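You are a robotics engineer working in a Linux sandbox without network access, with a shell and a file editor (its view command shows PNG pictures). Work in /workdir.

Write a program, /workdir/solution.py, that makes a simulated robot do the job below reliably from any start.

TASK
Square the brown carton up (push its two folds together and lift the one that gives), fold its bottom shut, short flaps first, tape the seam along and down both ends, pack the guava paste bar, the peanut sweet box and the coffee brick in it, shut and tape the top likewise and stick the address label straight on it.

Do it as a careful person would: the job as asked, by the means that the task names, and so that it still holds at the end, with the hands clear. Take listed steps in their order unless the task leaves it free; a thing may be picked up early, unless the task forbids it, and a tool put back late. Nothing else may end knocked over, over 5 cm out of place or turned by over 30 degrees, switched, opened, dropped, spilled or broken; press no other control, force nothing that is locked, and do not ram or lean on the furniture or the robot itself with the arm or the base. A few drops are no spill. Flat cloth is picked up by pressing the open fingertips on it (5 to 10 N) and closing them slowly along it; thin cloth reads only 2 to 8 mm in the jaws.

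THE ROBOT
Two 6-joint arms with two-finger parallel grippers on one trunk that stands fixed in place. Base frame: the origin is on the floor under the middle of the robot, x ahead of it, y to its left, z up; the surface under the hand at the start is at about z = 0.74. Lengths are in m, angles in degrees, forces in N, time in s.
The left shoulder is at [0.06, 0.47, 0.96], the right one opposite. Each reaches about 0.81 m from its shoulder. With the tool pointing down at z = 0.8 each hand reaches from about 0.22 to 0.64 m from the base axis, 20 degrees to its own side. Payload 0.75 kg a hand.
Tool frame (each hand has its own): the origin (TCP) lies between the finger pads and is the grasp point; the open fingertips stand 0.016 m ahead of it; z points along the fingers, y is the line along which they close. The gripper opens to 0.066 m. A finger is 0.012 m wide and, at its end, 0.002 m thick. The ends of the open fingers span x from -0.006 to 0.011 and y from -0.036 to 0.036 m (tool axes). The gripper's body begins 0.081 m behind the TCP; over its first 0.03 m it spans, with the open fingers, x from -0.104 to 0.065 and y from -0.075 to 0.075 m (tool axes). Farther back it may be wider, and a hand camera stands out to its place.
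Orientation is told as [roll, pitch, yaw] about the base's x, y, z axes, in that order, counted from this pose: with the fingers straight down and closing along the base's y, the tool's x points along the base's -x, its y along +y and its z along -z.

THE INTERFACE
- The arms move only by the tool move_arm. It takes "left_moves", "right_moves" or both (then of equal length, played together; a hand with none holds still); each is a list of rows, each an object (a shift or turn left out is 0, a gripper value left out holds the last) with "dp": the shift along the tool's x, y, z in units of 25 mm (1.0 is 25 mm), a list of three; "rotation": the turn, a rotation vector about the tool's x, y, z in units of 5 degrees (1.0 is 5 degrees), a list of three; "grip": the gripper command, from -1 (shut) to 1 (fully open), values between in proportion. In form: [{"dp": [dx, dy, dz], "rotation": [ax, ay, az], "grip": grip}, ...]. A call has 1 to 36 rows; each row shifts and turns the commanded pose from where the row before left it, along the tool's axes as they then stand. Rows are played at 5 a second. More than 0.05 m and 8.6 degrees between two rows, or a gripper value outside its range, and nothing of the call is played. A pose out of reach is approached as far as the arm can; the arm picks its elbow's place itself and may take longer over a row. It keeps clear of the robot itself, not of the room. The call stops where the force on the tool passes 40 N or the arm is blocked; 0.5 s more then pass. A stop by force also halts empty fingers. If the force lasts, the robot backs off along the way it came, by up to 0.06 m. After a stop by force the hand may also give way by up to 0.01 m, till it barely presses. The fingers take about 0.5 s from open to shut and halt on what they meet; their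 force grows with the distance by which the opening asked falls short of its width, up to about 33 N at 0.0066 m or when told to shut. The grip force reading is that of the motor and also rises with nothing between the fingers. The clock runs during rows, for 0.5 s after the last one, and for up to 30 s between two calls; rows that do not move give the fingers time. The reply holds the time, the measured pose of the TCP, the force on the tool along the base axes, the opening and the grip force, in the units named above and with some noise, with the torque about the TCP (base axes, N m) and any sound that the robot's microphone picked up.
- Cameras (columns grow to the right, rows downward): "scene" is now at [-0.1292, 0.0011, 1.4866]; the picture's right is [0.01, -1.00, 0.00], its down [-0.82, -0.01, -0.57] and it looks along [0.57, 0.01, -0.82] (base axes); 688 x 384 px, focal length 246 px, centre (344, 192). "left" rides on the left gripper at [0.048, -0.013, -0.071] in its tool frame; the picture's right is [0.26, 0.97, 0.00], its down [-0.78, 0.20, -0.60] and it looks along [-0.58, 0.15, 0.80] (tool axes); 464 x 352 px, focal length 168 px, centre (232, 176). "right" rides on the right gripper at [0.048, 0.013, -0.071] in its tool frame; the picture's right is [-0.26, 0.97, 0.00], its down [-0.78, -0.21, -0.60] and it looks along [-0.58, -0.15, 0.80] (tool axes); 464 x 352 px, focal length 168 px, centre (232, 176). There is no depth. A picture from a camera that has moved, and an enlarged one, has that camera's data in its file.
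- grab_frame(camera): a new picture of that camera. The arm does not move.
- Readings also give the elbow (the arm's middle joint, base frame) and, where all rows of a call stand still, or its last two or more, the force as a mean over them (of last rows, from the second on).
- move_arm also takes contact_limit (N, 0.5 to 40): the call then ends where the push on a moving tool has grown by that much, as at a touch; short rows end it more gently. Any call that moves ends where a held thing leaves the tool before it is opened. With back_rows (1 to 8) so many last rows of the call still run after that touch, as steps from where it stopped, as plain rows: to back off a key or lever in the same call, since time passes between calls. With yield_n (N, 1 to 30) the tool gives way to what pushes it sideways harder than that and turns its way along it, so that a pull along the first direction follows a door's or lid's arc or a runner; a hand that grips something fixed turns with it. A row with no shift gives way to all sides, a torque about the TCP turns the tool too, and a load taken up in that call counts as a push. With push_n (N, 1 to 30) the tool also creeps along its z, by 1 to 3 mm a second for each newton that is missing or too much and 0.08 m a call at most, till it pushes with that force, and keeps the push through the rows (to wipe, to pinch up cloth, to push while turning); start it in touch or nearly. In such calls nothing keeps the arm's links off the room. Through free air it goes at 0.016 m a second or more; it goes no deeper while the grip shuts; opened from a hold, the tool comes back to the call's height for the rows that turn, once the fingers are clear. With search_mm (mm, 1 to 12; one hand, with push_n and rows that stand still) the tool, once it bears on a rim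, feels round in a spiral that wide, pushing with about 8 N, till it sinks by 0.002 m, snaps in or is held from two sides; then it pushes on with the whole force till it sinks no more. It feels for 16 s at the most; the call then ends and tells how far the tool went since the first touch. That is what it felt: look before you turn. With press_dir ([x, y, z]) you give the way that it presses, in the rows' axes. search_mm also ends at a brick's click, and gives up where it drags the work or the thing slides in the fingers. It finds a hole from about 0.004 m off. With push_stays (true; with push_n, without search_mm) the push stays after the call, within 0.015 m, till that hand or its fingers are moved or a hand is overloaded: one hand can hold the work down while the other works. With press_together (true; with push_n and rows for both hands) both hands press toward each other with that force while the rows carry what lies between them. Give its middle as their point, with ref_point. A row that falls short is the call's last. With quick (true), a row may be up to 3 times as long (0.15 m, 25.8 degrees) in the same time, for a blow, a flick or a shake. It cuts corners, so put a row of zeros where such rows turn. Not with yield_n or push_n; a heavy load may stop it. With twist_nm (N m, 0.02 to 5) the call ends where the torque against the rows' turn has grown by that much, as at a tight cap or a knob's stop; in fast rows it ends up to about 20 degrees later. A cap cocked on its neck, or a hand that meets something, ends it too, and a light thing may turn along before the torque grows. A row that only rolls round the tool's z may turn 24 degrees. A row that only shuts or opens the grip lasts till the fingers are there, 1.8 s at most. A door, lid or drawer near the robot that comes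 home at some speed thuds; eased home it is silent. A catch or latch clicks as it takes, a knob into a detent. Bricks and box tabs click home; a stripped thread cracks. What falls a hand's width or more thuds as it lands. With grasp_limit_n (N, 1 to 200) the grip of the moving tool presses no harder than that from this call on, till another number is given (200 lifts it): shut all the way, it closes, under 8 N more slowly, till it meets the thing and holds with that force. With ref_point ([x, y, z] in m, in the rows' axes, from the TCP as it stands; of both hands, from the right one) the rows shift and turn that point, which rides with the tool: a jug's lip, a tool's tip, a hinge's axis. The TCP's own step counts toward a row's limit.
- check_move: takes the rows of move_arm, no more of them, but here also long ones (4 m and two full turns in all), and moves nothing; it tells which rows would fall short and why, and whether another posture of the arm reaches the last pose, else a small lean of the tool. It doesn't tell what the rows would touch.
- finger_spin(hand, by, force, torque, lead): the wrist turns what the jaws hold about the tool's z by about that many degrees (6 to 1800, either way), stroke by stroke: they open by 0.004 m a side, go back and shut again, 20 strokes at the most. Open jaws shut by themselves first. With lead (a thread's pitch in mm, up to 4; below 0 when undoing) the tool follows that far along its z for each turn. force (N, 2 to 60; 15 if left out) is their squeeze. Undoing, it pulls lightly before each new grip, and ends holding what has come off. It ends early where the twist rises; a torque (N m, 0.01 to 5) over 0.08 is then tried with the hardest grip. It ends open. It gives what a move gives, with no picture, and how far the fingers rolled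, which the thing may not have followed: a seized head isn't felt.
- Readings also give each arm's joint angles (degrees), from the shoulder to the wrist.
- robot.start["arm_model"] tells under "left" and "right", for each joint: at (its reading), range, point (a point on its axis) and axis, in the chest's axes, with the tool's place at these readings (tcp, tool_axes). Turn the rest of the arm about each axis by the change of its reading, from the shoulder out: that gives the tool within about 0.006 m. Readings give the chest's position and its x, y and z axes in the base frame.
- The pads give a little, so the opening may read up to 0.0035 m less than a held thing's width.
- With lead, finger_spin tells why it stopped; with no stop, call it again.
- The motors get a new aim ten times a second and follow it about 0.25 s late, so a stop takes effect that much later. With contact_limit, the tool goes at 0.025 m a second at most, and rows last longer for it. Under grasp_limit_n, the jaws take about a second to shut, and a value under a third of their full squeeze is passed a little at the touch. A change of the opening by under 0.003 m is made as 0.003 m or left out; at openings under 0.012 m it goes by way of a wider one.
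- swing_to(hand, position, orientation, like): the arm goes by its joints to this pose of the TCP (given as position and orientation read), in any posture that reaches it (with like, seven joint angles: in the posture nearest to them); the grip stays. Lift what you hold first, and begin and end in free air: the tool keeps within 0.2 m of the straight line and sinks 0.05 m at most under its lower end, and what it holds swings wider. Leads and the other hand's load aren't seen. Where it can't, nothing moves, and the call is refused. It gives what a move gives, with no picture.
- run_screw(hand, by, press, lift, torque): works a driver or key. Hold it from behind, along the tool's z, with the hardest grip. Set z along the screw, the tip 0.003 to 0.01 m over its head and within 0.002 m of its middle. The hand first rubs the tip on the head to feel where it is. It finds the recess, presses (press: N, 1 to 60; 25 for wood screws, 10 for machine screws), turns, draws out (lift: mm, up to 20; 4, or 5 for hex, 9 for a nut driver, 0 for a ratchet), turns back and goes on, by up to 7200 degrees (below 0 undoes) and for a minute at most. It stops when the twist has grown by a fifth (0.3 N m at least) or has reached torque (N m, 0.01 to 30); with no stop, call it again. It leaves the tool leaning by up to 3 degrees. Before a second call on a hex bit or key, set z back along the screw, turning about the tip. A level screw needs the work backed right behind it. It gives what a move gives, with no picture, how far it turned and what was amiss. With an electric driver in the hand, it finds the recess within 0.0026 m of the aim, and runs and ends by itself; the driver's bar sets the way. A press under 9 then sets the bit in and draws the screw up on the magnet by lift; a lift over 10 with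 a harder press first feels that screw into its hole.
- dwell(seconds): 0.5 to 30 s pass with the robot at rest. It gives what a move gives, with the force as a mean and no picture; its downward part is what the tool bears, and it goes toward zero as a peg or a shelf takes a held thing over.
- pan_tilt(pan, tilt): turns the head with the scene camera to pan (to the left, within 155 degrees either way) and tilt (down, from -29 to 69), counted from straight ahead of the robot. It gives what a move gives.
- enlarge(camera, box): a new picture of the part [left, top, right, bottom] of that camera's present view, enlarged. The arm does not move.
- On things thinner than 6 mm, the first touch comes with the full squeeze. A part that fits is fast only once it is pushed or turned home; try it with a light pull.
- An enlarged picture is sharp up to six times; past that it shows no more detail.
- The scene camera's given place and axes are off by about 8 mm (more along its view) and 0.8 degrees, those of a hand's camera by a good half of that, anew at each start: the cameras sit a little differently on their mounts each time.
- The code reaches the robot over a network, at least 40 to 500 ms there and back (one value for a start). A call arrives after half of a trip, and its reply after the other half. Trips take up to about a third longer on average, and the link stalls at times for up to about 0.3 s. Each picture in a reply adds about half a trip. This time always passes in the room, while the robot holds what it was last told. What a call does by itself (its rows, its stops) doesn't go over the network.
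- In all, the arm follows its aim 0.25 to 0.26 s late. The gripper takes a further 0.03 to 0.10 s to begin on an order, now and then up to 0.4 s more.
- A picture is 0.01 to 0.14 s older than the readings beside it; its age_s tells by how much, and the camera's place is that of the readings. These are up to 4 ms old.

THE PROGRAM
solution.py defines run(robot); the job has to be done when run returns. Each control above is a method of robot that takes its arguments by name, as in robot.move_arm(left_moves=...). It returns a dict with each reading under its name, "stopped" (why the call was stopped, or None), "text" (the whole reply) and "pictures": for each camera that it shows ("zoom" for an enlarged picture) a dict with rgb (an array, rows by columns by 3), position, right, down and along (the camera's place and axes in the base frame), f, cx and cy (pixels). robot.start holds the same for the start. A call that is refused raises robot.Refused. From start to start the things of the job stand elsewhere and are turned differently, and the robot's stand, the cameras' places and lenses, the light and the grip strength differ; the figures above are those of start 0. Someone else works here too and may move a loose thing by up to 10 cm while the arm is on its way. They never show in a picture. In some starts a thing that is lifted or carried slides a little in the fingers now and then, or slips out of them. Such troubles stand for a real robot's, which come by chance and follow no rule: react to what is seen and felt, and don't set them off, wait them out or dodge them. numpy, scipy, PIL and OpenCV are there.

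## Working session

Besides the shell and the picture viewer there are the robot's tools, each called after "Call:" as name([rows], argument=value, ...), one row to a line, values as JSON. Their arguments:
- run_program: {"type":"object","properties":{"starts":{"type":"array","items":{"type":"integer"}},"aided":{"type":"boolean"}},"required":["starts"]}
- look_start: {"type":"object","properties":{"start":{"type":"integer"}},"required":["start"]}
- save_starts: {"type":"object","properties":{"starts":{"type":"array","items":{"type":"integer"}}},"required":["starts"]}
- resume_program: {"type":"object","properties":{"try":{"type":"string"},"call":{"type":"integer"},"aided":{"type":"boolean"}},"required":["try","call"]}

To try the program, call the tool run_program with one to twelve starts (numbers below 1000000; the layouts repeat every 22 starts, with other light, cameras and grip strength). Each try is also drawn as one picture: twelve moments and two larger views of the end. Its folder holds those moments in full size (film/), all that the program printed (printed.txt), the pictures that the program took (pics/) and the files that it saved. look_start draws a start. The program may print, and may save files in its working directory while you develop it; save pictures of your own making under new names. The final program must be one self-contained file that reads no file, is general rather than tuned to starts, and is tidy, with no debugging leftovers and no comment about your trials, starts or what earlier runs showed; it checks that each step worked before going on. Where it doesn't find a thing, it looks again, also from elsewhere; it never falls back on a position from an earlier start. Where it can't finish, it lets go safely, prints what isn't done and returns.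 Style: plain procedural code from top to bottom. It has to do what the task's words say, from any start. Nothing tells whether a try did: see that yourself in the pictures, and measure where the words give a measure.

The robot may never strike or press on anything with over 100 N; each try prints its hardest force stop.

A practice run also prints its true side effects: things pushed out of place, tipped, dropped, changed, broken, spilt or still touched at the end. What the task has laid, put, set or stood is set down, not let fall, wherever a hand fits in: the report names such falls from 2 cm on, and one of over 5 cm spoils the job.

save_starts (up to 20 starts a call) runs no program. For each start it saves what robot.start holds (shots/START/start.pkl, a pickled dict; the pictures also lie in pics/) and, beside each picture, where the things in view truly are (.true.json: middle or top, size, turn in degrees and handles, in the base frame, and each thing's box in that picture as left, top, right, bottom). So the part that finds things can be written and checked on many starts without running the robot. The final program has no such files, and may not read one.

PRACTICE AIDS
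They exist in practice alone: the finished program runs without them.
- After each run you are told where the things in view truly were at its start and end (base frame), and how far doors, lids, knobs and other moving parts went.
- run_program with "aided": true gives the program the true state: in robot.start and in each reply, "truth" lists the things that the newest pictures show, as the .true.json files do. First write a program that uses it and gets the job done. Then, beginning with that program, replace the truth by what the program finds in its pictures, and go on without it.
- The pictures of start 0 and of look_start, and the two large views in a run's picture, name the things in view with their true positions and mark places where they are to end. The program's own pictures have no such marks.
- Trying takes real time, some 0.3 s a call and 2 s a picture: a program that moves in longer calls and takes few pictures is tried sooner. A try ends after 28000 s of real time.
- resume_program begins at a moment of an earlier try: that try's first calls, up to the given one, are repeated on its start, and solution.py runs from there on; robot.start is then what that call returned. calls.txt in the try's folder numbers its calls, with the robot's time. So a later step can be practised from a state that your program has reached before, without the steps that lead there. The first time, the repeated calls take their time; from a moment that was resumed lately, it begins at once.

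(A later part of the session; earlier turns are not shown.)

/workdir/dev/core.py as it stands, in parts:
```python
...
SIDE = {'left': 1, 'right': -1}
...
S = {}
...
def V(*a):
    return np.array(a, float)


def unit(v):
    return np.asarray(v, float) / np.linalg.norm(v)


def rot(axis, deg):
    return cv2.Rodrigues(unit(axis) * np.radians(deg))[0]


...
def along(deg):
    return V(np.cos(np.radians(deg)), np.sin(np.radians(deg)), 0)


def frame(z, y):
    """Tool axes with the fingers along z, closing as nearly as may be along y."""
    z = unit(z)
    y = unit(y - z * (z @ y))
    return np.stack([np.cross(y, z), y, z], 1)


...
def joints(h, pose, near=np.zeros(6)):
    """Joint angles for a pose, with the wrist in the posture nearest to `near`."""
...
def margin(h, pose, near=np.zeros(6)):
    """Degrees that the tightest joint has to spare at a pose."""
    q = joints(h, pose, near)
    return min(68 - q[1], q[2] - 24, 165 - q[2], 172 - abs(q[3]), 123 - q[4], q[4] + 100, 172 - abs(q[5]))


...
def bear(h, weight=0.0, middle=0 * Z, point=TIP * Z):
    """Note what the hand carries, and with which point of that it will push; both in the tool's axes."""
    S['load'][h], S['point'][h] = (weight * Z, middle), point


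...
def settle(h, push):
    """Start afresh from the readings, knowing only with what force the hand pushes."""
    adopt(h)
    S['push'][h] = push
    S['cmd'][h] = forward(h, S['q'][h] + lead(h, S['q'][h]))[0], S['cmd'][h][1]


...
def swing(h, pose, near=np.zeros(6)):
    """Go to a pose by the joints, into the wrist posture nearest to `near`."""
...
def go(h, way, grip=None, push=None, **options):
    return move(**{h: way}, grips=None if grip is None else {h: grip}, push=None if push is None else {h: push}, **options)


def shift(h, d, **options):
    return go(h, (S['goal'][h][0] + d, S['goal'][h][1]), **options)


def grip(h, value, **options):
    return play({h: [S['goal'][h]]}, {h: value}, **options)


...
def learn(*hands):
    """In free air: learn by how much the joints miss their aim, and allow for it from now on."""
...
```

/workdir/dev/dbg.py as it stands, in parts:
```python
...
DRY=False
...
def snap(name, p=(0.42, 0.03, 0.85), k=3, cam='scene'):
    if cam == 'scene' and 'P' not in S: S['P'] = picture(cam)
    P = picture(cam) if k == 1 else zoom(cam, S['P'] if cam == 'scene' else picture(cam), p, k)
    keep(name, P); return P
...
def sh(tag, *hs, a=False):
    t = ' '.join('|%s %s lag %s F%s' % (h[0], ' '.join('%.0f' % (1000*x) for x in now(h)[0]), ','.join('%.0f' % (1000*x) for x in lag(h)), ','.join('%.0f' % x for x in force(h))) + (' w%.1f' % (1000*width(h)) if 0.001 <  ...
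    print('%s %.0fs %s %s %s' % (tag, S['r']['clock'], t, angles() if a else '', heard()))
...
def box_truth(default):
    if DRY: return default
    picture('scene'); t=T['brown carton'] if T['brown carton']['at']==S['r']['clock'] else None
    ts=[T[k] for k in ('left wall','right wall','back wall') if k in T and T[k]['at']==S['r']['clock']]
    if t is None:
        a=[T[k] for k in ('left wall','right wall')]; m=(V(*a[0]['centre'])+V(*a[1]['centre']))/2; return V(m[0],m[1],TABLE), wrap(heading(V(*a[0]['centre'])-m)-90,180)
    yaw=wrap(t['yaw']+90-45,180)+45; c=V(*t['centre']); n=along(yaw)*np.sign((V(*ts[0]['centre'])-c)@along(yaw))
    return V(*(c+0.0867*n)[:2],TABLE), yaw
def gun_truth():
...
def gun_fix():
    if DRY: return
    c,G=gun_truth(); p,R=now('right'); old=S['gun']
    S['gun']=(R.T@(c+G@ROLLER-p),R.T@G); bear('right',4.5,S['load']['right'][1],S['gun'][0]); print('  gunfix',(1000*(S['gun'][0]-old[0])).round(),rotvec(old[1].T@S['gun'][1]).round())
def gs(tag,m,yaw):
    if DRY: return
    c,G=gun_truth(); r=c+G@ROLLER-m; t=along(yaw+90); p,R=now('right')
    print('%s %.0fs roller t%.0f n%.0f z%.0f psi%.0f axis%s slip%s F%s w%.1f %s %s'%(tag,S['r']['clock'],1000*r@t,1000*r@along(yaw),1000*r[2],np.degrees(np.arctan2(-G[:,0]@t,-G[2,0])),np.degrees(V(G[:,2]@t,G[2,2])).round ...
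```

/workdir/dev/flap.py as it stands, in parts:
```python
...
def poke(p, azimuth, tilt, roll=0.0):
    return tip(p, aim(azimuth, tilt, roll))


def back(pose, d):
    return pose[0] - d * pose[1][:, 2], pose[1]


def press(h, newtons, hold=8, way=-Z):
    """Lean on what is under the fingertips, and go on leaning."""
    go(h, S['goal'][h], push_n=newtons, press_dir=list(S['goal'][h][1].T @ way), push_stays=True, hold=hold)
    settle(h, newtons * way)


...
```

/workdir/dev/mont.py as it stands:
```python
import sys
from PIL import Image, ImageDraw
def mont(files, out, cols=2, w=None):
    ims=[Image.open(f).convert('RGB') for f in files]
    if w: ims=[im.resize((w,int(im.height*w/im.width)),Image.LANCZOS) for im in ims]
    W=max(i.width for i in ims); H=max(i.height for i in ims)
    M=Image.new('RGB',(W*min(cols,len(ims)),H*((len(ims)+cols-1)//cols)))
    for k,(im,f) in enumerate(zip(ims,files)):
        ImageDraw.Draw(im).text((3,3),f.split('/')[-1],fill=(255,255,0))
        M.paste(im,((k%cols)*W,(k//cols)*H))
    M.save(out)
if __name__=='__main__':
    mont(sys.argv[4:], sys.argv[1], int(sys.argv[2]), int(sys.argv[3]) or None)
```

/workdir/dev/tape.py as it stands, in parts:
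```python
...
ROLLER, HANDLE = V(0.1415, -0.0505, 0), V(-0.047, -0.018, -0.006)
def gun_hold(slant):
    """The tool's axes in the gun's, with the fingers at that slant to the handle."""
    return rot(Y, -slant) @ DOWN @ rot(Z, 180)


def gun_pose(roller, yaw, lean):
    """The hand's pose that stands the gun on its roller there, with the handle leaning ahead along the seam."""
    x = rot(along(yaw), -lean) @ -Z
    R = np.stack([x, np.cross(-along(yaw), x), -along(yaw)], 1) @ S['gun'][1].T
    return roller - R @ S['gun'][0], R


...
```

```bash
cd /workdir/dev
cat sq.py turn.py e21.py dry.py last.sh; ./last.sh 40
```

```text
# ---------------------------------------------------------------- squaring

def stop_pose(c, yaw, tilt, out=0.0, up=0.0):
    """The left hand's shut fingers against the left fold of the lying carton."""
    u = along(yaw)
    return tip(c + (0.124 + out) * along(yaw + 90) + (0.002 + up) * Z, frame(rot(u, -tilt) @ -Z, u))


def hook_pose(c, yaw, angle, out=0.0, up=0.0):
    """The right hand's open jaws at the right fold, when that is raised by the angle."""
    u, v = along(yaw), along(yaw + 90)
    roll, tilt, lean, under = (np.interp(angle, (0, 14, 55, 90), k) for k in (
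        (-75, -75, 0, 0), (20, 20, 28, 28), (-5, -5, 10, 15), (0.012, 0.012, 0.028, 0.031)))
    R = rot(Z, yaw + roll) @ rot(X, tilt) @ DOWN @ rot(Y, -lean)
    fold = c - 0.12 * v + 0.0035 * Z + 0.17 * rot(u, -angle) @ -v
    inward = np.interp(angle, (14, 55, 65, 90, 125), (-0.005, 0.014, 0.01, -0.0035, -0.024))
    return tip(fold + (0.0035 - under + up) * Z + (inward - out) * v + 0.034 * R[:, 1], R)


def square(c, yaw):
    def squeeze(f, left, right):
        return {'left': -f * along(yaw + 90) - left * Z, 'right': f * along(yaw + 90) - right * Z}
    move(left=[stop_pose(c, yaw, 15, 0.014, z) for z in (0.1, 0.04)], right=[hook_pose(c, yaw, 2, 0.012, z) for z in (0.1, 0.04)],
         grips={'left': -1, 'right': 1})
    move(stop_pose(c, yaw, 15, 0.014, 0.02), hook_pose(c, yaw, 2, 0.012, 0.02), speed=0.04)
    learn(*HANDS)
    move(stop_pose(c, yaw, 15, 0.014, 0.004), hook_pose(c, yaw, 2, 0.012, 0.004), speed=0.04, push_n=4, hold=5)
    move(stop_pose(c, yaw, 27, 0, 0.004), hook_pose(c, yaw, 2, 0, 0.004), speed=0.02, push_n=4, push=squeeze(4, 0, 0), hold=2)
    move(stop_pose(c, yaw, 27, 0, 0.004), hook_pose(c, yaw, 2, 0, 0.004), push=squeeze(18, 2, 0), hold=4)
    start, goal = (c, yaw), V(0.42, 0.0, TABLE)
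    for angle, f, t in ((7, 18, 0), (14, 18, 0), (24, 14, 0), (36, 11, 0.1), (50, 10, 0.3), (62, 9, 0.7), (72, 8, 1)):
        c, yaw = start[0] + t * (goal - start[0]), start[1] * (1 - t)
        move(stop_pose(c, yaw, 27 + 25 * t, 0.002 * t, 0.004 + 0.008 * t), hook_pose(c, yaw, angle, 0, 0.004), speed=0.07, push=squeeze(f, 2 - 2 * t, 0))
        angle>70 and sh('arc%d'%angle,*HANDS,a=True)
        if angle==14 and T['left wall']['now']<6: raise SystemExit
    move(stop_pose(c, yaw, 55, 0.002, 0.015), hook_pose(c, yaw, 90), speed=0.06, push=squeeze(5, 0, 2))
    R = S['goal']['right'][1]
    go('right', S['goal']['right'], push_n=13, press_dir=list(R.T @ -Z), hold=7); sh('press',*HANDS,a=True)
    go('left', [stop_pose(c, yaw, 50, 0.02, 0.07), stop_pose(c, yaw, 40, 0.15, 0.15)], push=0 * Z)
    if T['left wall']['now']<70: raise SystemExit
    p, R = now('right')
    settle('right', -13 * Z)
    finger = p + R @ V(0, 0.034, TIP)
    def leaning(angle, tilt):
        R = rot(X, tilt) @ DOWN @ rot(Y, -20)
        return tip(finger + 0.17 * (rot(X, -angle) @ -Y - Z) - 0.034 * R[:, 1], R)
    go('right', [leaning(95, 18), leaning(104, 8)], push_n=12, speed=0.04); sh('104','right',a=True)
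    settle('right', -11 * Z)
    go('right', [leaning(a, 8) for a in (111, 118, 125, 132)], speed=0.05, push=-3 * Z, hold=30); sh('125','right',a=True)
    go('right', [leaning(a, 8) for a in (115, 105, 95)], speed=0.05, push=0 * Z); sh('back','right',a=True)
    shift('right', V(0, -0.02, 0.06), push=0 * Z); sh('free','right',a=True)
    if not 65<T['left wall']['now']<105: raise SystemExit



# ---------------------------------------------------------------- turning the carton over

def clamp_pose(side, point, axis, reach, roll):
    """A level hand with its fingertips on the wall that lies `reach` from the point."""
    z, x = -side * axis, -rot(axis, roll) @ Z
    return tip(point + side * reach * axis, np.stack([x, np.cross(z, x), z], 1))


def together(way, axis, squeeze, **options):
    return move(**{h: [w[h] for w in way] for h in HANDS}, push_n=squeeze, press_together=True,
                push={h: -side * squeeze * axis for h, side in zip(HANDS, (1, -1))}, **options)


def stand(c):
    def hands(middle, pitch, reach=0.1235):
        point = middle + rot(Y, pitch) @ V(0, 0, 0.04)
        return {h: clamp_pose(side, point, Y, reach, pitch - 45) for h, side in zip(HANDS, (1, -1))}
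    m = c + 0.0885 * Z
    for h, side in zip(HANDS, (1, -1)):
        swing(h, hands(m + 0.17 * Z, 0, 0.2)[h], V(0, 0, 0, side * 80, 0, 0))
    sh('swung',*HANDS); print(read_joints('left'),read_joints('right'))
    move(**hands(m + 0.03 * Z, 0, 0.16), grips={'left': 0.8, 'right': 0.8})
    move(**hands(m, 0, 0.145), speed=0.05, hold=1); sh('pre',*HANDS); learn(*HANDS)
    move(**hands(m, 0, 0.128), speed=0.04, hold=1); sh('pre',*HANDS,a=True)
    together([hands(m, 0)], Y, 10, speed=0.005, hold=8); sh('clamp',*HANDS,a=True)
    def lifted(pitch, gap):
        a = np.radians(pitch)
        return hands(V(c[0] + (0.42 - c[0]) * pitch / 90, 0, TABLE + 0.136 * np.sin(a) + 0.0885 * np.cos(a) + gap), pitch)
    together([lifted(0, 0.025)], Y, 10, speed=0.04); sh('up',*HANDS,a=True)
    if T['left wall']['centre'][2]<0.84: raise SystemExit
    together([lifted(p, 0.025) for p in (15, 30, 45)], Y, 10, speed=0.06, turn=25); sh('45',*HANDS,a=True); snap('45')
    together([lifted(p, 0.025) for p in (60, 75, 90)], Y, 10, speed=0.06, turn=25); sh('90',*HANDS,a=True); snap('90')
    together([lifted(90, -0.002)], Y, 10, speed=0.03, hold=2); sh('low',*HANDS,a=True)
    for h, side in zip(HANDS, (1, -1)):
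        settle(h, -10 * side * Y)
    move(**{h: (now(h)[0] + side * 0.015 * Y, now(h)[1]) for h, side in zip(HANDS, (1, -1))}, push={h: 0 * Z for h in HANDS}, speed=0.02); sh('open',*HANDS,a=True)
    move(**hands(V(0.42, 0, 1.0), 90, 0.2)); sh('free',a=True); snap('stood')
def main(robot):
    m,yaw=box_truth((V(0.389,0.011,0.74),63)); rim=0.187; t=along(yaw+90)
    S['gun'] = gun_hold(47).T @ (ROLLER - HANDLE), gun_hold(47).T; gun_fix()
    def at(e,z,lean): return gun_pose(m+e*t+(rim+0.002+z)*Z,yaw,lean)
    def look(tag): gs(tag,m,yaw); snap(tag,m-0.06*t+rim*Z,6); print([ (k,v) for k,v in S['r'].items() if not k.startswith(('left','right','clock','chest','head','text','pictures','truth','stopped'))])
    p,R=S['goal']['right']
    go('right',(p+0.02*t-0.006*Z,R),speed=0.02,push=-6*Z); look('a')
    shift('right',0.05*t,speed=0.02); look('b')
    shift('right',0.02*t+0.03*Z,speed=0.02,push=0*Z); look('c')
    shift('right',0.03*Z,speed=0.02); look('d')
# python3 dry.py : dry-run ../solution.py, printing reach margins per move
import sys,pickle,collections
src=open('/workdir/solution.py').read()
exec(src)
st=pickle.load(open('/workdir/shots/5/start.pkl','rb'))
class Fake:
    start=st
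    def reply(s):
        r=dict(S['r']); r['stopped']=None; r.pop('truth',None)
        for h in HANDS:
            p,R=S['goal'][h]; r[h+'_position']=list(p); r[h+'_orientation']=list(Rot.from_matrix(R@DOWN).as_euler('xyz',degrees=True)); r[h+'_joint angles']=list(np.insert(S['q'][h]*SENSE[h],2,0))
        return r
    def move_arm(s,**k):
        import traceback
        f=[f for f in traceback.extract_stack() if f.name not in ('play','move','go','shift','move_arm','grip','together','touch')][-1]
        out=[]
        for h,L in Q.items():
            L=np.array(L); i=L[:,0].argmin(); j=np.abs(np.diff(L[:,4])).max() if len(L)>1 else 0
            if L[i,0]<LIM or j>20 or np.abs(L[:,5]).min()<12 or ALL: out.append('%s m=%.0f q=%s q5min=%.0f dq4=%.0f'%(h[0],L[i,0],L[i,1:].round().astype(int),np.abs(L[:,5]).min(),j))
        if out: print(f.name,f.lineno,' | '.join(out))
        Q.clear(); return s.reply()
    def swing_to(s,hand,position,orientation,like):
        q=np.delete(like,2)*SENSE[hand]; S['q'][hand]=q; S['goal'][hand]=forward(hand,q); print('swing',hand,q.round(),round(margin(hand,S['goal'][hand],q))); return s.reply()
    def __getattr__(s,n): return lambda **k: s.reply()
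Q=collections.defaultdict(list); LIM=8; ALL=len(sys.argv)>1
def check_reach(h,pose,q): Q[h].append([margin(h,pose,q),*q])
def sh(*a,**k): pass
def snap(*a,**k): pass
def picture(*a): pass
def learn(*a): pass
def expect(*a): pass
DRY=True
begin(Fake()); main(S['robot'])
#!/bin/bash
# last.sh [head-lines] [cols] [width]: print + montage of newest run
d=$(ls -d /workdir/runs/*/ | sort | tail -1); cd $d; echo $d; date +%H:%M
[ "${1:-0}" != 0 ] && head -n $1 printed.txt | cut -c1-200
rm -f /tmp/m.png; ls s[0-9]*.png >/dev/null 2>&1 && python3 /workdir/dev/mont.py /tmp/m.png ${2:-3} ${3:-520} s[0-9]*.png
exit 0
/workdir/runs/062_start5/
04:42
shut 264s |r 445 -322 762 lag 1,-0,1 F-1,-1,2 w22.1  
  gunfix [-1.  3. -1.] [-2.  4. -2.]
seam 279s |l 314 49 950 lag 2,-1,-7 F-0,-1,16 w45.9  br[349, -66, 876] -27.0 
held 282s |l 315 46 950 lag 0,0,0 F-0,-2,23 w45.9  br[349, -66, 876] -27.0 
  gunfix [-0. -0.  1.] [ 1. -0. -0.]
ready 283s roller t-155 n-0 z133 psi3 axis[ 1. -0.] slip[-0. -0. -0.] F[-0. -0. -0.] w21.8  in[389, 12, 921] -27.0 
wall 286s roller t-135 n-0 z130 psi3 axis[3. 0.] slip[ 3. -0.  0.] F[-11.  15.  -3.] w21.8  in[389, 12, 921] -27.0 
up3 287s roller t-136 n-3 z155 psi4 axis[-1. -0.] slip[-2. -0.  1.] F[  3. -15. -10.] w21.8  in[389, 12, 921] -27.0 
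up6 290s roller t-137 n-2 z180 psi7 axis[-2. -0.] slip[-3. -0.  6.] F[  1. -15. -12.] w23.1  in[389, 12, 921] -27.0 HEARD rip, rip
round 292s roller t-127 n-6 z195 psi11 axis[-0.  1.] slip[-0. -1.  1.] F[-7. 20.  4.] w21.8  in[389, 12, 921] -27.0 HEARD rip
on 294s roller t-133 n-10 z192 psi12 axis[2. 1.] slip[ 2. -1.  1.] F[-1. -2. -6.] w21.8  in[389, 12, 921] -27.0 
top 298s roller t-33 n-9 z201 psi20 axis[0. 1.] slip[-0. -2.  4.] F[-2. 10.  6.] w22.8  in[387, 13, 921] -27.0 HEARD rip
let go 300s roller t-33 n-9 z201 psi20 axis[0. 1.] slip[-0. -2.  4.] F[-2.  9.  6.] w22.8  in[387, 12, 921] -27.0 
```

View /workdir/runs/062_start5/s01_letgo.png

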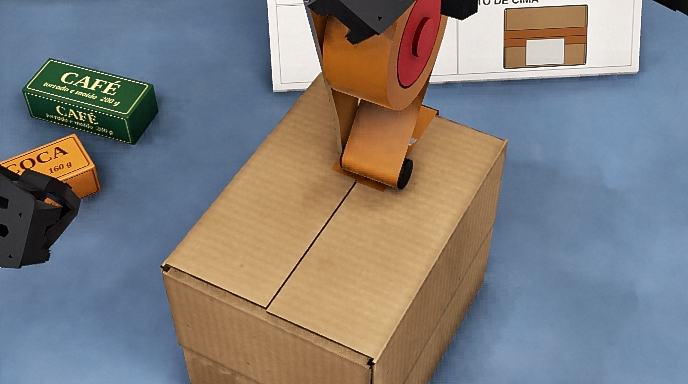

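```bash
cd /workdir/dev && tail -3 ../runs/062_start5/calls.txt | cut -c1-150; cat > e22.py <<'EOF'
def main(robot):
    m,yaw=box_truth((V(0.389,0.011,0.74),63)); rim=0.187; t=along(yaw+90); n=along(yaw); L=0.1355
    S['gun'] = gun_hold(47).T @ (ROLLER - HANDLE), gun_hold(47).T
    bear('right', 4.5, gun_hold(47).T @ (V(0.02, 0, 0) - HANDLE), S['gun'][0]); gun_fix()
    def at(e,z,lean): return gun_pose(m+e*t+(rim+0.002+z)*Z,yaw,lean)
    if DRY:
        S['goal']['right']=at(-0.033,0.012,20); S['q']['right']=joints('right',S['goal']['right'],V(0,0,0,0,0,0))
        S['goal']['left']=poke(V(0.33,0.2,1.05),-27,48); S['q']['left']=joints('left',S['goal']['left'],V(0,0,0,-90,0,90))
    settle('right',-9*Z)
    def do(tag,way,push,speed=0.025,**k): go('right',[at(*w) for w in way],speed=speed,push=push,**k); gs(tag,m,yaw)
    def anchor(z): return poke(m+0.058*n-0.02*t+(rim+z)*Z,-100,50)
    swing('left',back(anchor(0.05),0.08))
    do('mid',[(0.03,0.008,22),(0.07,0.008,25)],-9*Z,0.04)
    go('left',anchor(0.03),grip=0.4); learn('left')
    go('left',anchor(0.004),speed=0.04,push=-10*Z); press('left',20); sh('anchor','left',a=True)
    do('end',[(0.115,0.008,40)],-9*Z,0.03)
    snap('end',m+rim*Z+0.05*t,3)
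    do('round',[(0.128,0.011,45),(0.138,0.004,50),(0.140,-0.008,52)],0*Z)
    do('press',[(L-0.006,-0.01,52)],-6*t,hold=2)
    do('down',[(L-0.01,-0.035,52)],-6*t)
    do('down',[(L-0.01,-0.065,52)],-6*t)
    snap('down',m+rim*Z+0.05*t,3)
    for lean in (44,37,30,24):
        do('lean%d'%lean,[(L-0.008,-0.065,lean)],-6*t,turn=10)
    snap('lean',m+rim*Z+0.05*t,3)
    do('off',[(L+0.03,-0.06,40)],0*t)
    do('off',[(L+0.04,0.05,35)],0*t,0.05)
    snap('off',m+rim*Z+0.05*t,3)
EOF
cat core.py dbg.py flap.py tape.py e22.py > ../solution.py; python3 dry.py 1
```

```text
135 299.9 s grab_frame
136 300.0 s grab_frame
137 300.1 s enlarge
swing left [-25.  20.  80. -51.  72.  88.] 48
do 536 r m=6 q=[ 64  37  30  -4 112  57] q5min=56 dq4=3
main 540 l m=40 q=[-32  28  82 -54  61  92] q5min=61 dq4=1
main 541 l m=38 q=[-32  30  84 -56  58  96] q5min=58 dq4=1
press 424 l m=38 q=[-32  30  84 -56  58  96] q5min=58 dq4=0
do 536 r m=30 q=[ 90  31  54 -51  70  18] q5min=60 dq4=1
do 536 r m=22 q=[ 97  40  46 -60  77  18] q5min=71 dq4=1
do 536 r m=24 q=[ 97  41  48 -62  77  20] q5min=76 dq4=0
do 536 r m=28 q=[ 97  40  52 -63  75  22] q5min=73 dq4=0
do 536 r m=27 q=[ 96  41  60 -65  71  30] q5min=71 dq4=0
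do 536 r m=28 q=[ 96  40  60 -64  70  30] q5min=66 dq4=1
do 536 r m=34 q=[ 93  34  64 -58  65  30] q5min=62 dq4=1
do 536 r m=38 q=[ 89  30  67 -52  61  29] q5min=57 dq4=1
do 536 r m=42 q=[ 86  26  70 -45  56  27] q5min=53 dq4=1
do 536 r m=31 q=[ 95  37  56 -55  69  28] q5min=54 dq4=1
do 536 r m=-8 q=[ 94  46  16 -45  88   5] q5min=70 dq4=1
```

```bash
cd /workdir/dev && sed -i 's/(L+0.04,0.05,35)/(L+0.035,0.0,42),(0.08,0.04,35)/' e22.py && cat core.py dbg.py flap.py tape.py e22.py > ../solution.py; python3 dry.py 1 | tail -1
```

```text
do 536 r m=16 q=[ 96  41  40 -53  78  17] q5min=69 dq4=1
```

Call:
resume_program(try="062_start5", call=137, aided=true)

```text
start 5: the program ran to its end; ended at 340 s after 33 calls; force stops 0; side effects: yd carton back bottom is still touched; yd gun is still touched; picture: runs/063_start5/film.png
truly, at the start (base frame, m): brown carton middle [0.386, 0.149, 0.742], turned -90.0 degrees; guava paste bar middle [0.328, 0.419, 0.759], turned 126.0 degrees; brown carton inside top [0.342, 0.149, 0.828], turned -90.0 degrees; peanut sweet box middle [0.555, 0.333, 0.759], turned -58.0 degrees; coffee brick middle [0.679, 0.294, 0.761], turned -110.0 degrees; address label middle [0.41, -0.486, 0.815], turned -89.0 degrees; brown carton left wall middle [0.386, 0.184, 0.749], turned to 2.0 degrees (shut 90.0, open 0.0); brown carton left top flap middle [0.476, 0.185, 0.749], turned to 0.0 degrees (shut 90.0, open 0.0); brown carton left bottom flap middle [0.296, 0.184, 0.749], turned to 0.0 degrees (shut 90.0, open 0.0); brown carton back bottom flap middle [0.293, -0.021, 0.752], turned to 0.0 degrees (shut 90.0, open 0.0); brown carton front top flap middle [0.48, 0.149, 0.742], turned to 0.0 degrees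 (shut 90.0, open 0.0); brown carton back wall middle [0.387, -0.021, 0.752], turned to 178.0 degrees (shut 90.0, open 0.0); brown carton front bottom flap middle [0.293, 0.148, 0.742], turned to 0.0 degrees (shut 90.0, open 0.0); brown carton back top flap middle [0.481, -0.02, 0.752], turned to 0.0 degrees (shut 90.0, open 0.0)
truly, at the end (base frame, m): brown carton middle [0.348, -0.065, 0.876], turned -27.0 degrees; guava paste bar middle [0.328, 0.419, 0.759], turned 126.0 degrees; brown carton inside top [0.387, 0.012, 0.921], turned -27.0 degrees; peanut sweet box middle [0.555, 0.333, 0.759], turned -58.0 degrees; coffee brick middle [0.679, 0.294, 0.761], turned -110.0 degrees; address label middle [0.41, -0.486, 0.815], turned -89.0 degrees; brown carton back bottom flap middle [0.409, 0.05, 0.927], turned to 90.3 degrees (shut 90.0, open 0.0); brown carton back wall middle [0.429, 0.089, 0.876], turned to 90.8 degrees (shut 90.0, open 0.0); red tape gun middle [0.18, 0.12, 1.041], turned -32.0 degrees; brown carton right bottom flap middle [0.459, -0.024, 0.923], turned to 90.0 degrees (shut 90.0, open 0.0); brown carton front bottom flap middle [0.367, -0.026, 0.927], turned to 90.2 degrees (shut 90.0, open 0.0); brown carton left bottom flap middle [0.318, 0.047, 0.923], turned to 90.0 degrees (shut 90.0, open 0.0); brown carton right wall middle [0.497, -0.044, 0.876], turned to 89.2 degrees (shut 90.0, open 0.0); brown carton left wall middle [0.28, 0.068, 0.876], turned to 89.2 degrees (shut 90.0, open 0.0); brown carton left top flap middle [0.28, 0.068, 0.787], turned to -0.0 degrees (shut 90.0, open 0.0); brown carton front top flap middle [0.348, -0.064, 0.783], turned to 0.7 degrees (shut 90.0, open 0.0)
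truly, parts that move: brown carton left wall turns from 90 (shut) to 0 (open) degrees: 2 at the start, 2 to 89.8 on the way, 89.2 at the end; brown carton left top flap turns from 90 (shut) to 0 (open) degrees: 0 at the start, 0 to 0 on the way, -0 at the end; brown carton left bottom flap turns from 90 (shut) to 0 (open) degrees: 0 at the start, 0 to 90.2 on the way, 90 at the end; brown carton back bottom flap turns from 90 (shut) to 0 (open) degrees: 0 at the start, 0 to 90.3 on the way, 90.3 at the end; brown carton front top flap turns from 90 (shut) to 0 (open) degrees: 0 at the start, 0 to 1.1 on the way, 0.7 at the end; brown carton back wall turns from 90 (shut) to 0 (open) degrees: 178 at the start, 90.2 to 178 on the way, 90.8 at the end; brown carton front bottom flap turns from 90 (shut) to 0 (open) degrees: 0 at the start, 0 to 90.3 on the way, 90.2 at the end; brown carton back top flap turns from 90 (shut) to 0 (open) degrees: 0 at the start, 0 to 1.4 on the way, 1.4 at the end
  gunfix [ 9. -9.  4.] [-2.  2.  3.]
mid 307s roller t89 n-4 z201 psi19 axis[1. 1.] slip[-0. -2. -4.] F[-4. -8.  3.] w21.8  in[387, 12, 921] -27.0 HEARD rip, rip, rip
anchor 312s |l 436 63 938 lag 0,0,0 F4,-2,20 w45.9  in[387, 12, 921] -27.0 
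end 316s roller t116 n-7 z201 psi40 axis[1. 3.] slip[-2. -2.  2.] F[ -7. -10.   2.] w23.1  in[387, 12, 921] -27.0 HEARD rip
round 320s roller t154 n-10 z143 psi47 axis[1. 6.] slip[-2. -2. -6.] F[11. 14. -4.] w21.8  in[387, 12, 921] -27.0 
press 322s roller t134 n-10 z164 psi47 axis[2. 4.] slip[-1. -3. -7.] F[ 6.  3. -6.] w22.1  in[387, 12, 921] -27.0 HEARD rip
down 324s roller t135 n-11 z141 psi47 axis[1. 5.] slip[-2. -3. -8.] F[17. 18. -1.] w22.4  in[387, 12, 921] -27.0 HEARD rip
down 326s roller t134 n-10 z114 psi46 axis[1. 4.] slip[-1. -3. -8.] F[ 3. -2. -0.] w22.4  in[387, 12, 921] -27.0 
lean44 328s roller t139 n-11 z115 psi40 axis[-1.  5.] slip[-1. -3. -9.] F[12. 10. -3.] w22.4  in[387, 12, 921] -27.0 
lean37 330s roller t146 n-10 z120 psi33 axis[-1.  4.] slip[-1. -3. -9.] F[15. 14.  1.] w22.4  in[387, 12, 921] -27.0 
lean30 332s roller t153 n-9 z125 psi25 axis[-2.  3.] slip[ 0. -3. -9.] F[14. 12.  3.] w22.4  in[387, 12, 921] -27.0 
lean24 333s roller t159 n-8 z130 psi18 axis[-0.  2.] slip[ 2. -3. -9.] F[13. 10.  4.] w22.4  in[387, 12, 921] -27.0 
off 338s roller t196 n-12 z112 psi31 axis[0. 4.] slip[-2. -3. -8.] F[ -9. -14.  -8.] w22.4  in[387, 12, 921] -27.0 
  !reach right [0.1467 0.1518 1.0972] [ 96.  52.  16. -51.  88.  10.]
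[('right hand out of reach, approached as far as the arm can', 'row 5 (row 5: the arm is stretched; short by 0.009 m and 0.0 degrees)')]
ABORT SystemExit('reach') [('main', 553), ('do', 536), ('go', 266), ('move', 249), ('play', 220), ('said', 341)]
```

```bash
cd /workdir/dev && ./last.sh 0 3 600; ls ../runs/063_start5
```

```text
/workdir/runs/063_start5/
04:45
calls.txt
film
film.png
pics
printed.txt
s01_end.json
s01_end.png
s02_down.json
s02_down.png
s03_lean.json
s03_lean.png
solution.py
```

View /tmp/m.png

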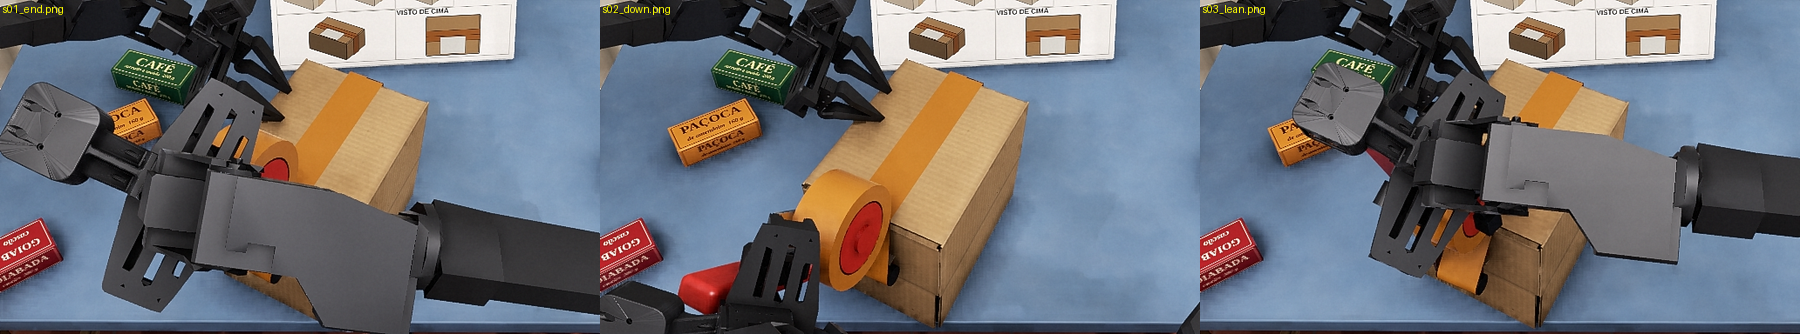

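View /workdir/runs/063_start5/film.png

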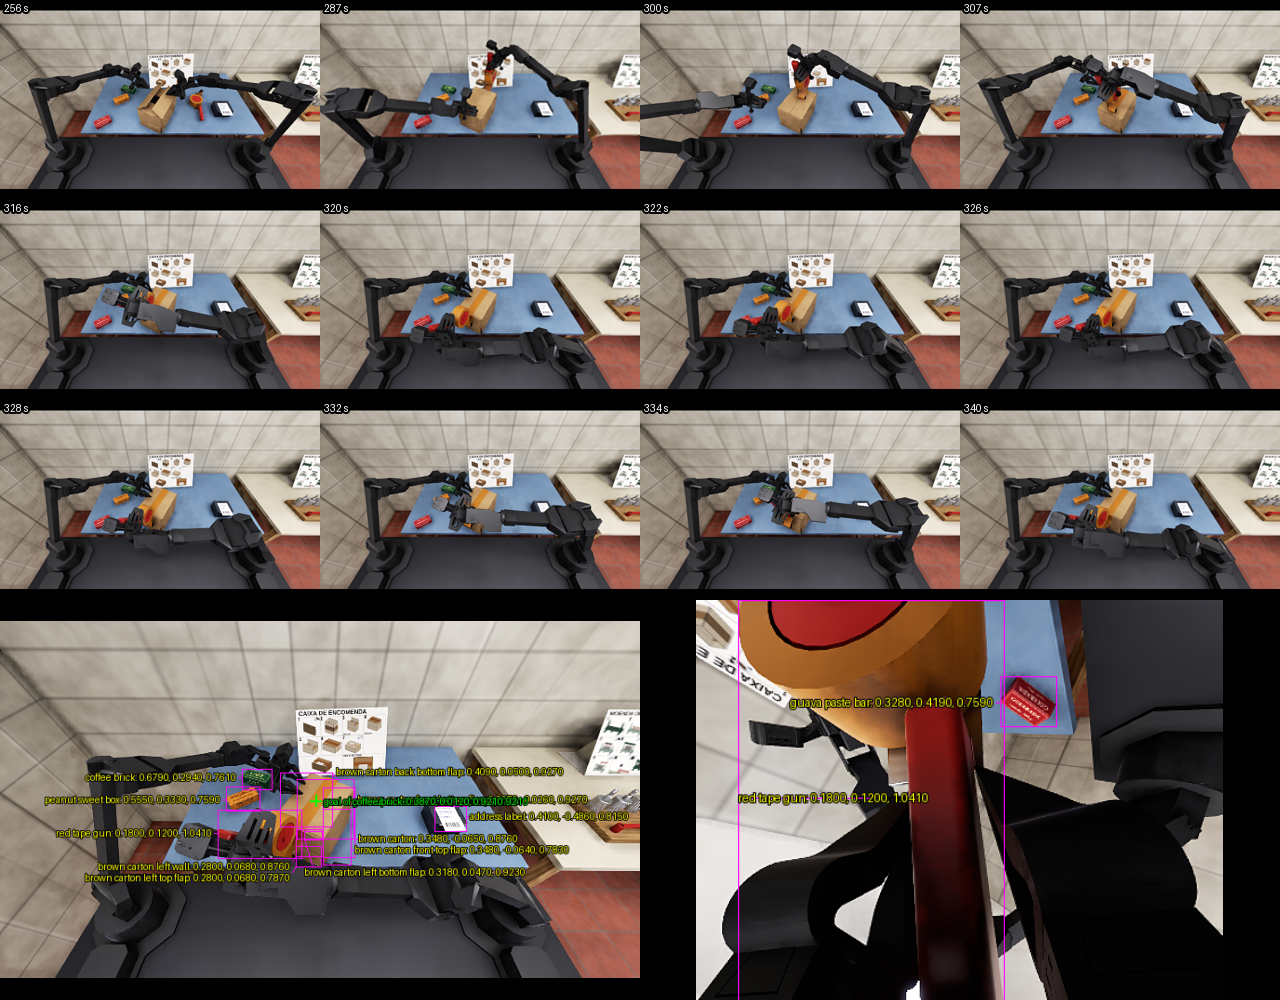

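```bash
cd /workdir/dev
tail -2 ../runs/063_start5/calls.txt; cat > e23.py <<'EOF'
def look_from(h, eye, target, az, name, near=np.zeros(6), k=1):
    """hand camera at eye looking at target"""
    z=unit(target-eye); best=None
    for roll in range(-180,180,15):
        C=frame(z,np.cross(z,rot(z,roll)@np.cross(Z,z)))  # any frame with z
        a=V(-0.58,0.15*SIDE[h],0.80); r=V(0.26*SIDE[h],0.97,0)
        M=frame(a,r); R=C@M.T; p=eye-R@V(0.048,-0.013*SIDE[h],-0.071)
        s=min(margin(h,(p,R),near),25)+100*min((p+R@V(0,0,0.02))[2]-0.80,0.1)
        if best is None or s>best[0]: best=(s,(p,R))
    print(name,round(best[0]),best[1][0]); swing(h,best[1],near)
    snap(name,target,k,cam=h)
def main(robot):
    m,yaw=box_truth((V(0.389,0.011,0.74),63)); rim=0.187; t=along(yaw+90); n=along(yaw); L=0.1355
    S['gun'] = gun_hold(47).T @ (ROLLER - HANDLE), gun_hold(47).T
    bear('right', 4.5, gun_hold(47).T @ (V(0.02, 0, 0) - HANDLE), S['gun'][0]); gun_fix()
    def at(e,z,lean): return gun_pose(m+e*t+(rim+0.002+z)*Z,yaw,lean)
    if DRY:
        S['goal']['right']=at(0.17,0.0,42); S['q']['right']=joints('right',S['goal']['right'],V(0,0,0,0,0,0))
    settle('right',0*Z); settle('left',-20*Z)
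    go('right',[at(0.13,0.03,55),at(0.0,0.05,45),at(-0.12,0.05,20)],speed=0.08); gs('away',m,yaw)
    go('left',back(S['goal']['left'],0.12),push=0*Z)
    snap('near',m+rim*Z+0.1*t,6)
    c,G=V(0.495,-0.309,0.769),rot(Z,-5)
    def lay(z):
        R=G@S['gun'][1].T
        return c+G@ROLLER+z*Z-R@S['gun'][0],R
    go('right',[lay(0.2),lay(0.06)],speed=0.15); learn('right'); print(gun_truth()); gun_fix()
    go('right',lay(0.02),speed=0.05); print(gun_truth()[0])
    go('right',lay(-0.004),speed=0.02,push=-2*Z); sh('laid','right'); print(gun_truth()[0])
    bear('right'); grip('right',0.6); go('right',back(S['goal']['right'],0.03),push=0*Z,speed=0.05); shift('right',0.12*Z); print(gun_truth())
    snap('gun',c,5)
    look_from('right',m-0.27*t+0.27*Z,m-0.12*t+0.16*Z,0,'far',k=2)
EOF
cat core.py dbg.py flap.py tape.py e23.py > ../solution.py; python3 dry.py 1
```

```text
169 338.1 s grab_frame
170 339.8 s move_arm
main 546 r m=-8 q=[ 73  45  16 -16 118  49] q5min=56 dq4=5
main 547 l m=20 q=[-17   4  74   0 103 -17] q5min=86 dq4=0
main 553 r m=29 q=[ 48  21  53  -5  61 -28] q5min=27 dq4=12
(array([ 0.495, -0.309,  0.769]), array([[ 0.9962,  0.0872,  0.    ],
       [-0.0872,  0.9962,  0.    ],
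       [ 0.    ,  0.    ,  1.    ]]))
main 554 r m=31 q=[  34   20  134 -116   31  -32] q5min=31 dq4=3
[ 0.495 -0.309  0.769]
main 555 r m=31 q=[  34   27  134 -125   34  -22] q5min=34 dq4=1
[ 0.495 -0.309  0.769]
main 556 r m=32 q=[  34   32  133 -129   36  -17] q5min=36 dq4=0
main 556 r m=28 q=[  36   26  137 -124   36  -19] q5min=36 dq4=2
main 556 r m=27 q=[  36   20  138 -117   33  -28] q5min=29 dq4=12
(array([ 0.495, -0.309,  0.769]), array([[ 0.9962,  0.0872,  0.    ],
       [-0.0872,  0.9962,  0.    ],
       [ 0.    ,  0.    ,  1.    ]]))
far 2 [ 0.5683 -0.0773  0.9592]
swing right [ 22.  68.  16.  62.  92. 148.] -8
```

```bash
cd /workdir/dev && sed -i 's/m-0.27\*t+0.27\*Z/m-0.22*t-0.11*n+0.22*Z/; s/\[at(0.13,0.03,55),at(0.0,0.05,45),at(-0.12,0.05,20)\]/[at(0.13,0.025,55),at(0.0,0.03,55),at(-0.12,0.03,30)]/' e23.py && cat core.py dbg.py flap.py tape.py e23.py > ../solution.py; python3 dry.py | grep -v '^ *\[\|array'
```

```text
main 546 r m=-8 q=[ 86  48  16 -39 109  28] q5min=50 dq4=6
far 35 [ 0.5165 -0.1084  0.9281]
swing right [ 26.  30. 102. -66. -43. -73.] 38
```

Call:
resume_program(try="063_start5", call=170, aided=true)

```text
start 5: the program ran to its end; ended at 363 s after 22 calls; force stops 0; side effects: none; picture: runs/064_start5/film.png
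truly, at the start (base frame, m): brown carton middle [0.386, 0.149, 0.742], turned -90.0 degrees; guava paste bar middle [0.328, 0.419, 0.759], turned 126.0 degrees; brown carton inside top [0.342, 0.149, 0.828], turned -90.0 degrees; peanut sweet box middle [0.555, 0.333, 0.759], turned -58.0 degrees; coffee brick middle [0.679, 0.294, 0.761], turned -110.0 degrees; address label middle [0.41, -0.486, 0.815], turned -89.0 degrees; brown carton left wall middle [0.386, 0.184, 0.749], turned to 2.0 degrees (shut 90.0, open 0.0); brown carton left top flap middle [0.476, 0.185, 0.749], turned to 0.0 degrees (shut 90.0, open 0.0); brown carton left bottom flap middle [0.296, 0.184, 0.749], turned to 0.0 degrees (shut 90.0, open 0.0); brown carton back bottom flap middle [0.293, -0.021, 0.752], turned to 0.0 degrees (shut 90.0, open 0.0); brown carton front top flap middle [0.48, 0.149, 0.742], turned to 0.0 degrees (shut 90.0, open 0.0); brown carton back wall middle [0.387, -0.021, 0.752], turned to 178.0 degrees (shut 90.0, open 0.0); brown carton front bottom flap middle [0.293, 0.148, 0.742], turned to 0.0 degrees (shut 90.0, open 0.0); brown carton back top flap middle [0.481, -0.02, 0.752], turned to 0.0 degrees (shut 90.0, open 0.0)
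truly, at the end (base frame, m): brown carton middle [0.348, -0.065, 0.876], turned -27.0 degrees; guava paste bar middle [0.328, 0.419, 0.759], turned 126.0 degrees; brown carton inside top [0.387, 0.012, 0.921], turned -27.0 degrees; peanut sweet box middle [0.555, 0.333, 0.759], turned -58.0 degrees; coffee brick middle [0.679, 0.294, 0.761], turned -110.0 degrees; address label middle [0.41, -0.486, 0.815], turned -89.0 degrees; brown carton right wall middle [0.497, -0.044, 0.876], turned to 89.2 degrees (shut 90.0, open 0.0); brown carton right bottom flap middle [0.459, -0.024, 0.923], turned to 90.0 degrees (shut 90.0, open 0.0); brown carton back bottom flap middle [0.409, 0.05, 0.927], turned to 90.3 degrees (shut 90.0, open 0.0); brown carton back wall middle [0.429, 0.089, 0.876], turned to 90.8 degrees (shut 90.0, open 0.0); brown carton right top flap middle [0.497, -0.044, 0.787], turned to -0.1 degrees (shut 90.0, open 0.0); brown carton front bottom flap middle [0.367, -0.026, 0.927], turned to 90.2 degrees (shut 90.0, open 0.0); brown carton left bottom flap middle [0.318, 0.047, 0.923], turned to 90.0 degrees (shut 90.0, open 0.0); brown carton left wall middle [0.28, 0.068, 0.876], turned to 89.2 degrees (shut 90.0, open 0.0); brown carton back top flap middle [0.428, 0.088, 0.783], turned to 1.4 degrees (shut 90.0, open 0.0); brown carton front top flap middle [0.348, -0.064, 0.783], turned to 0.7 degrees (shut 90.0, open 0.0)
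truly, parts that move: brown carton left wall turns from 90 (shut) to 0 (open) degrees: 2 at the start, 2 to 89.2 on the way, 89.2 at the end; brown carton left top flap turns from 90 (shut) to 0 (open) degrees: 0 at the start, 0 to 0 on the way, -0 at the end; brown carton left bottom flap turns from 90 (shut) to 0 (open) degrees: 0 at the start, 0 to 90.2 on the way, 90 at the end; brown carton back bottom flap turns from 90 (shut) to 0 (open) degrees: 0 at the start, 0 to 90.3 on the way, 90.3 at the end; brown carton front top flap turns from 90 (shut) to 0 (open) degrees: 0 at the start, 0 to 1.1 on the way, 0.7 at the end; brown carton back wall turns from 90 (shut) to 0 (open) degrees: 178 at the start, 90.8 to 178 on the way, 90.8 at the end; brown carton front bottom flap turns from 90 (shut) to 0 (open) degrees: 0 at the start, 0 to 90.3 on the way, 90.2 at the end; brown carton back top flap turns from 90 (shut) to 0 (open) degrees: 0 at the start, 0 to 1.4 on the way, 1.4 at the end
  gunfix [12. 21.  2.] [-3.  0. -6.]
  !reach right [0.1456 0.1519 1.0869] [ 97.  53.  18. -55.  87.  10.]
away 346s roller t-127 n6 z223 psi32 axis[ 1. -2.] slip[ 3.  1. -1.] F[  0. -11.  -9.] w22.4  in[387, 12, 921] -27.0 HEARD snap
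(array([ 0.498, -0.326,  0.834]), array([[ 0.9945,  0.1047,  0.008 ],
       [-0.1049,  0.9939,  0.034 ],
       [-0.0044, -0.0346,  0.9994]]))
  gunfix [-8. 19. -2.] [-1.  1. -1.]
[ 0.499 -0.31   0.792]
laid 357s |r 443 -303 759 lag -4,-2,-3 F-6,-2,10 w22.1  
[ 0.5   -0.31   0.772]
(array([ 0.501, -0.308,  0.769]), array([[ 0.9976,  0.0698,  0.    ],
       [-0.0698,  0.9976,  0.    ],
       [ 0.    ,  0.    ,  1.    ]]))
far 35 [ 0.5149 -0.1072  0.9281]
```

```bash
cd /workdir/dev && ./last.sh 0 2 800
```

```text
/workdir/runs/064_start5/
04:48
```

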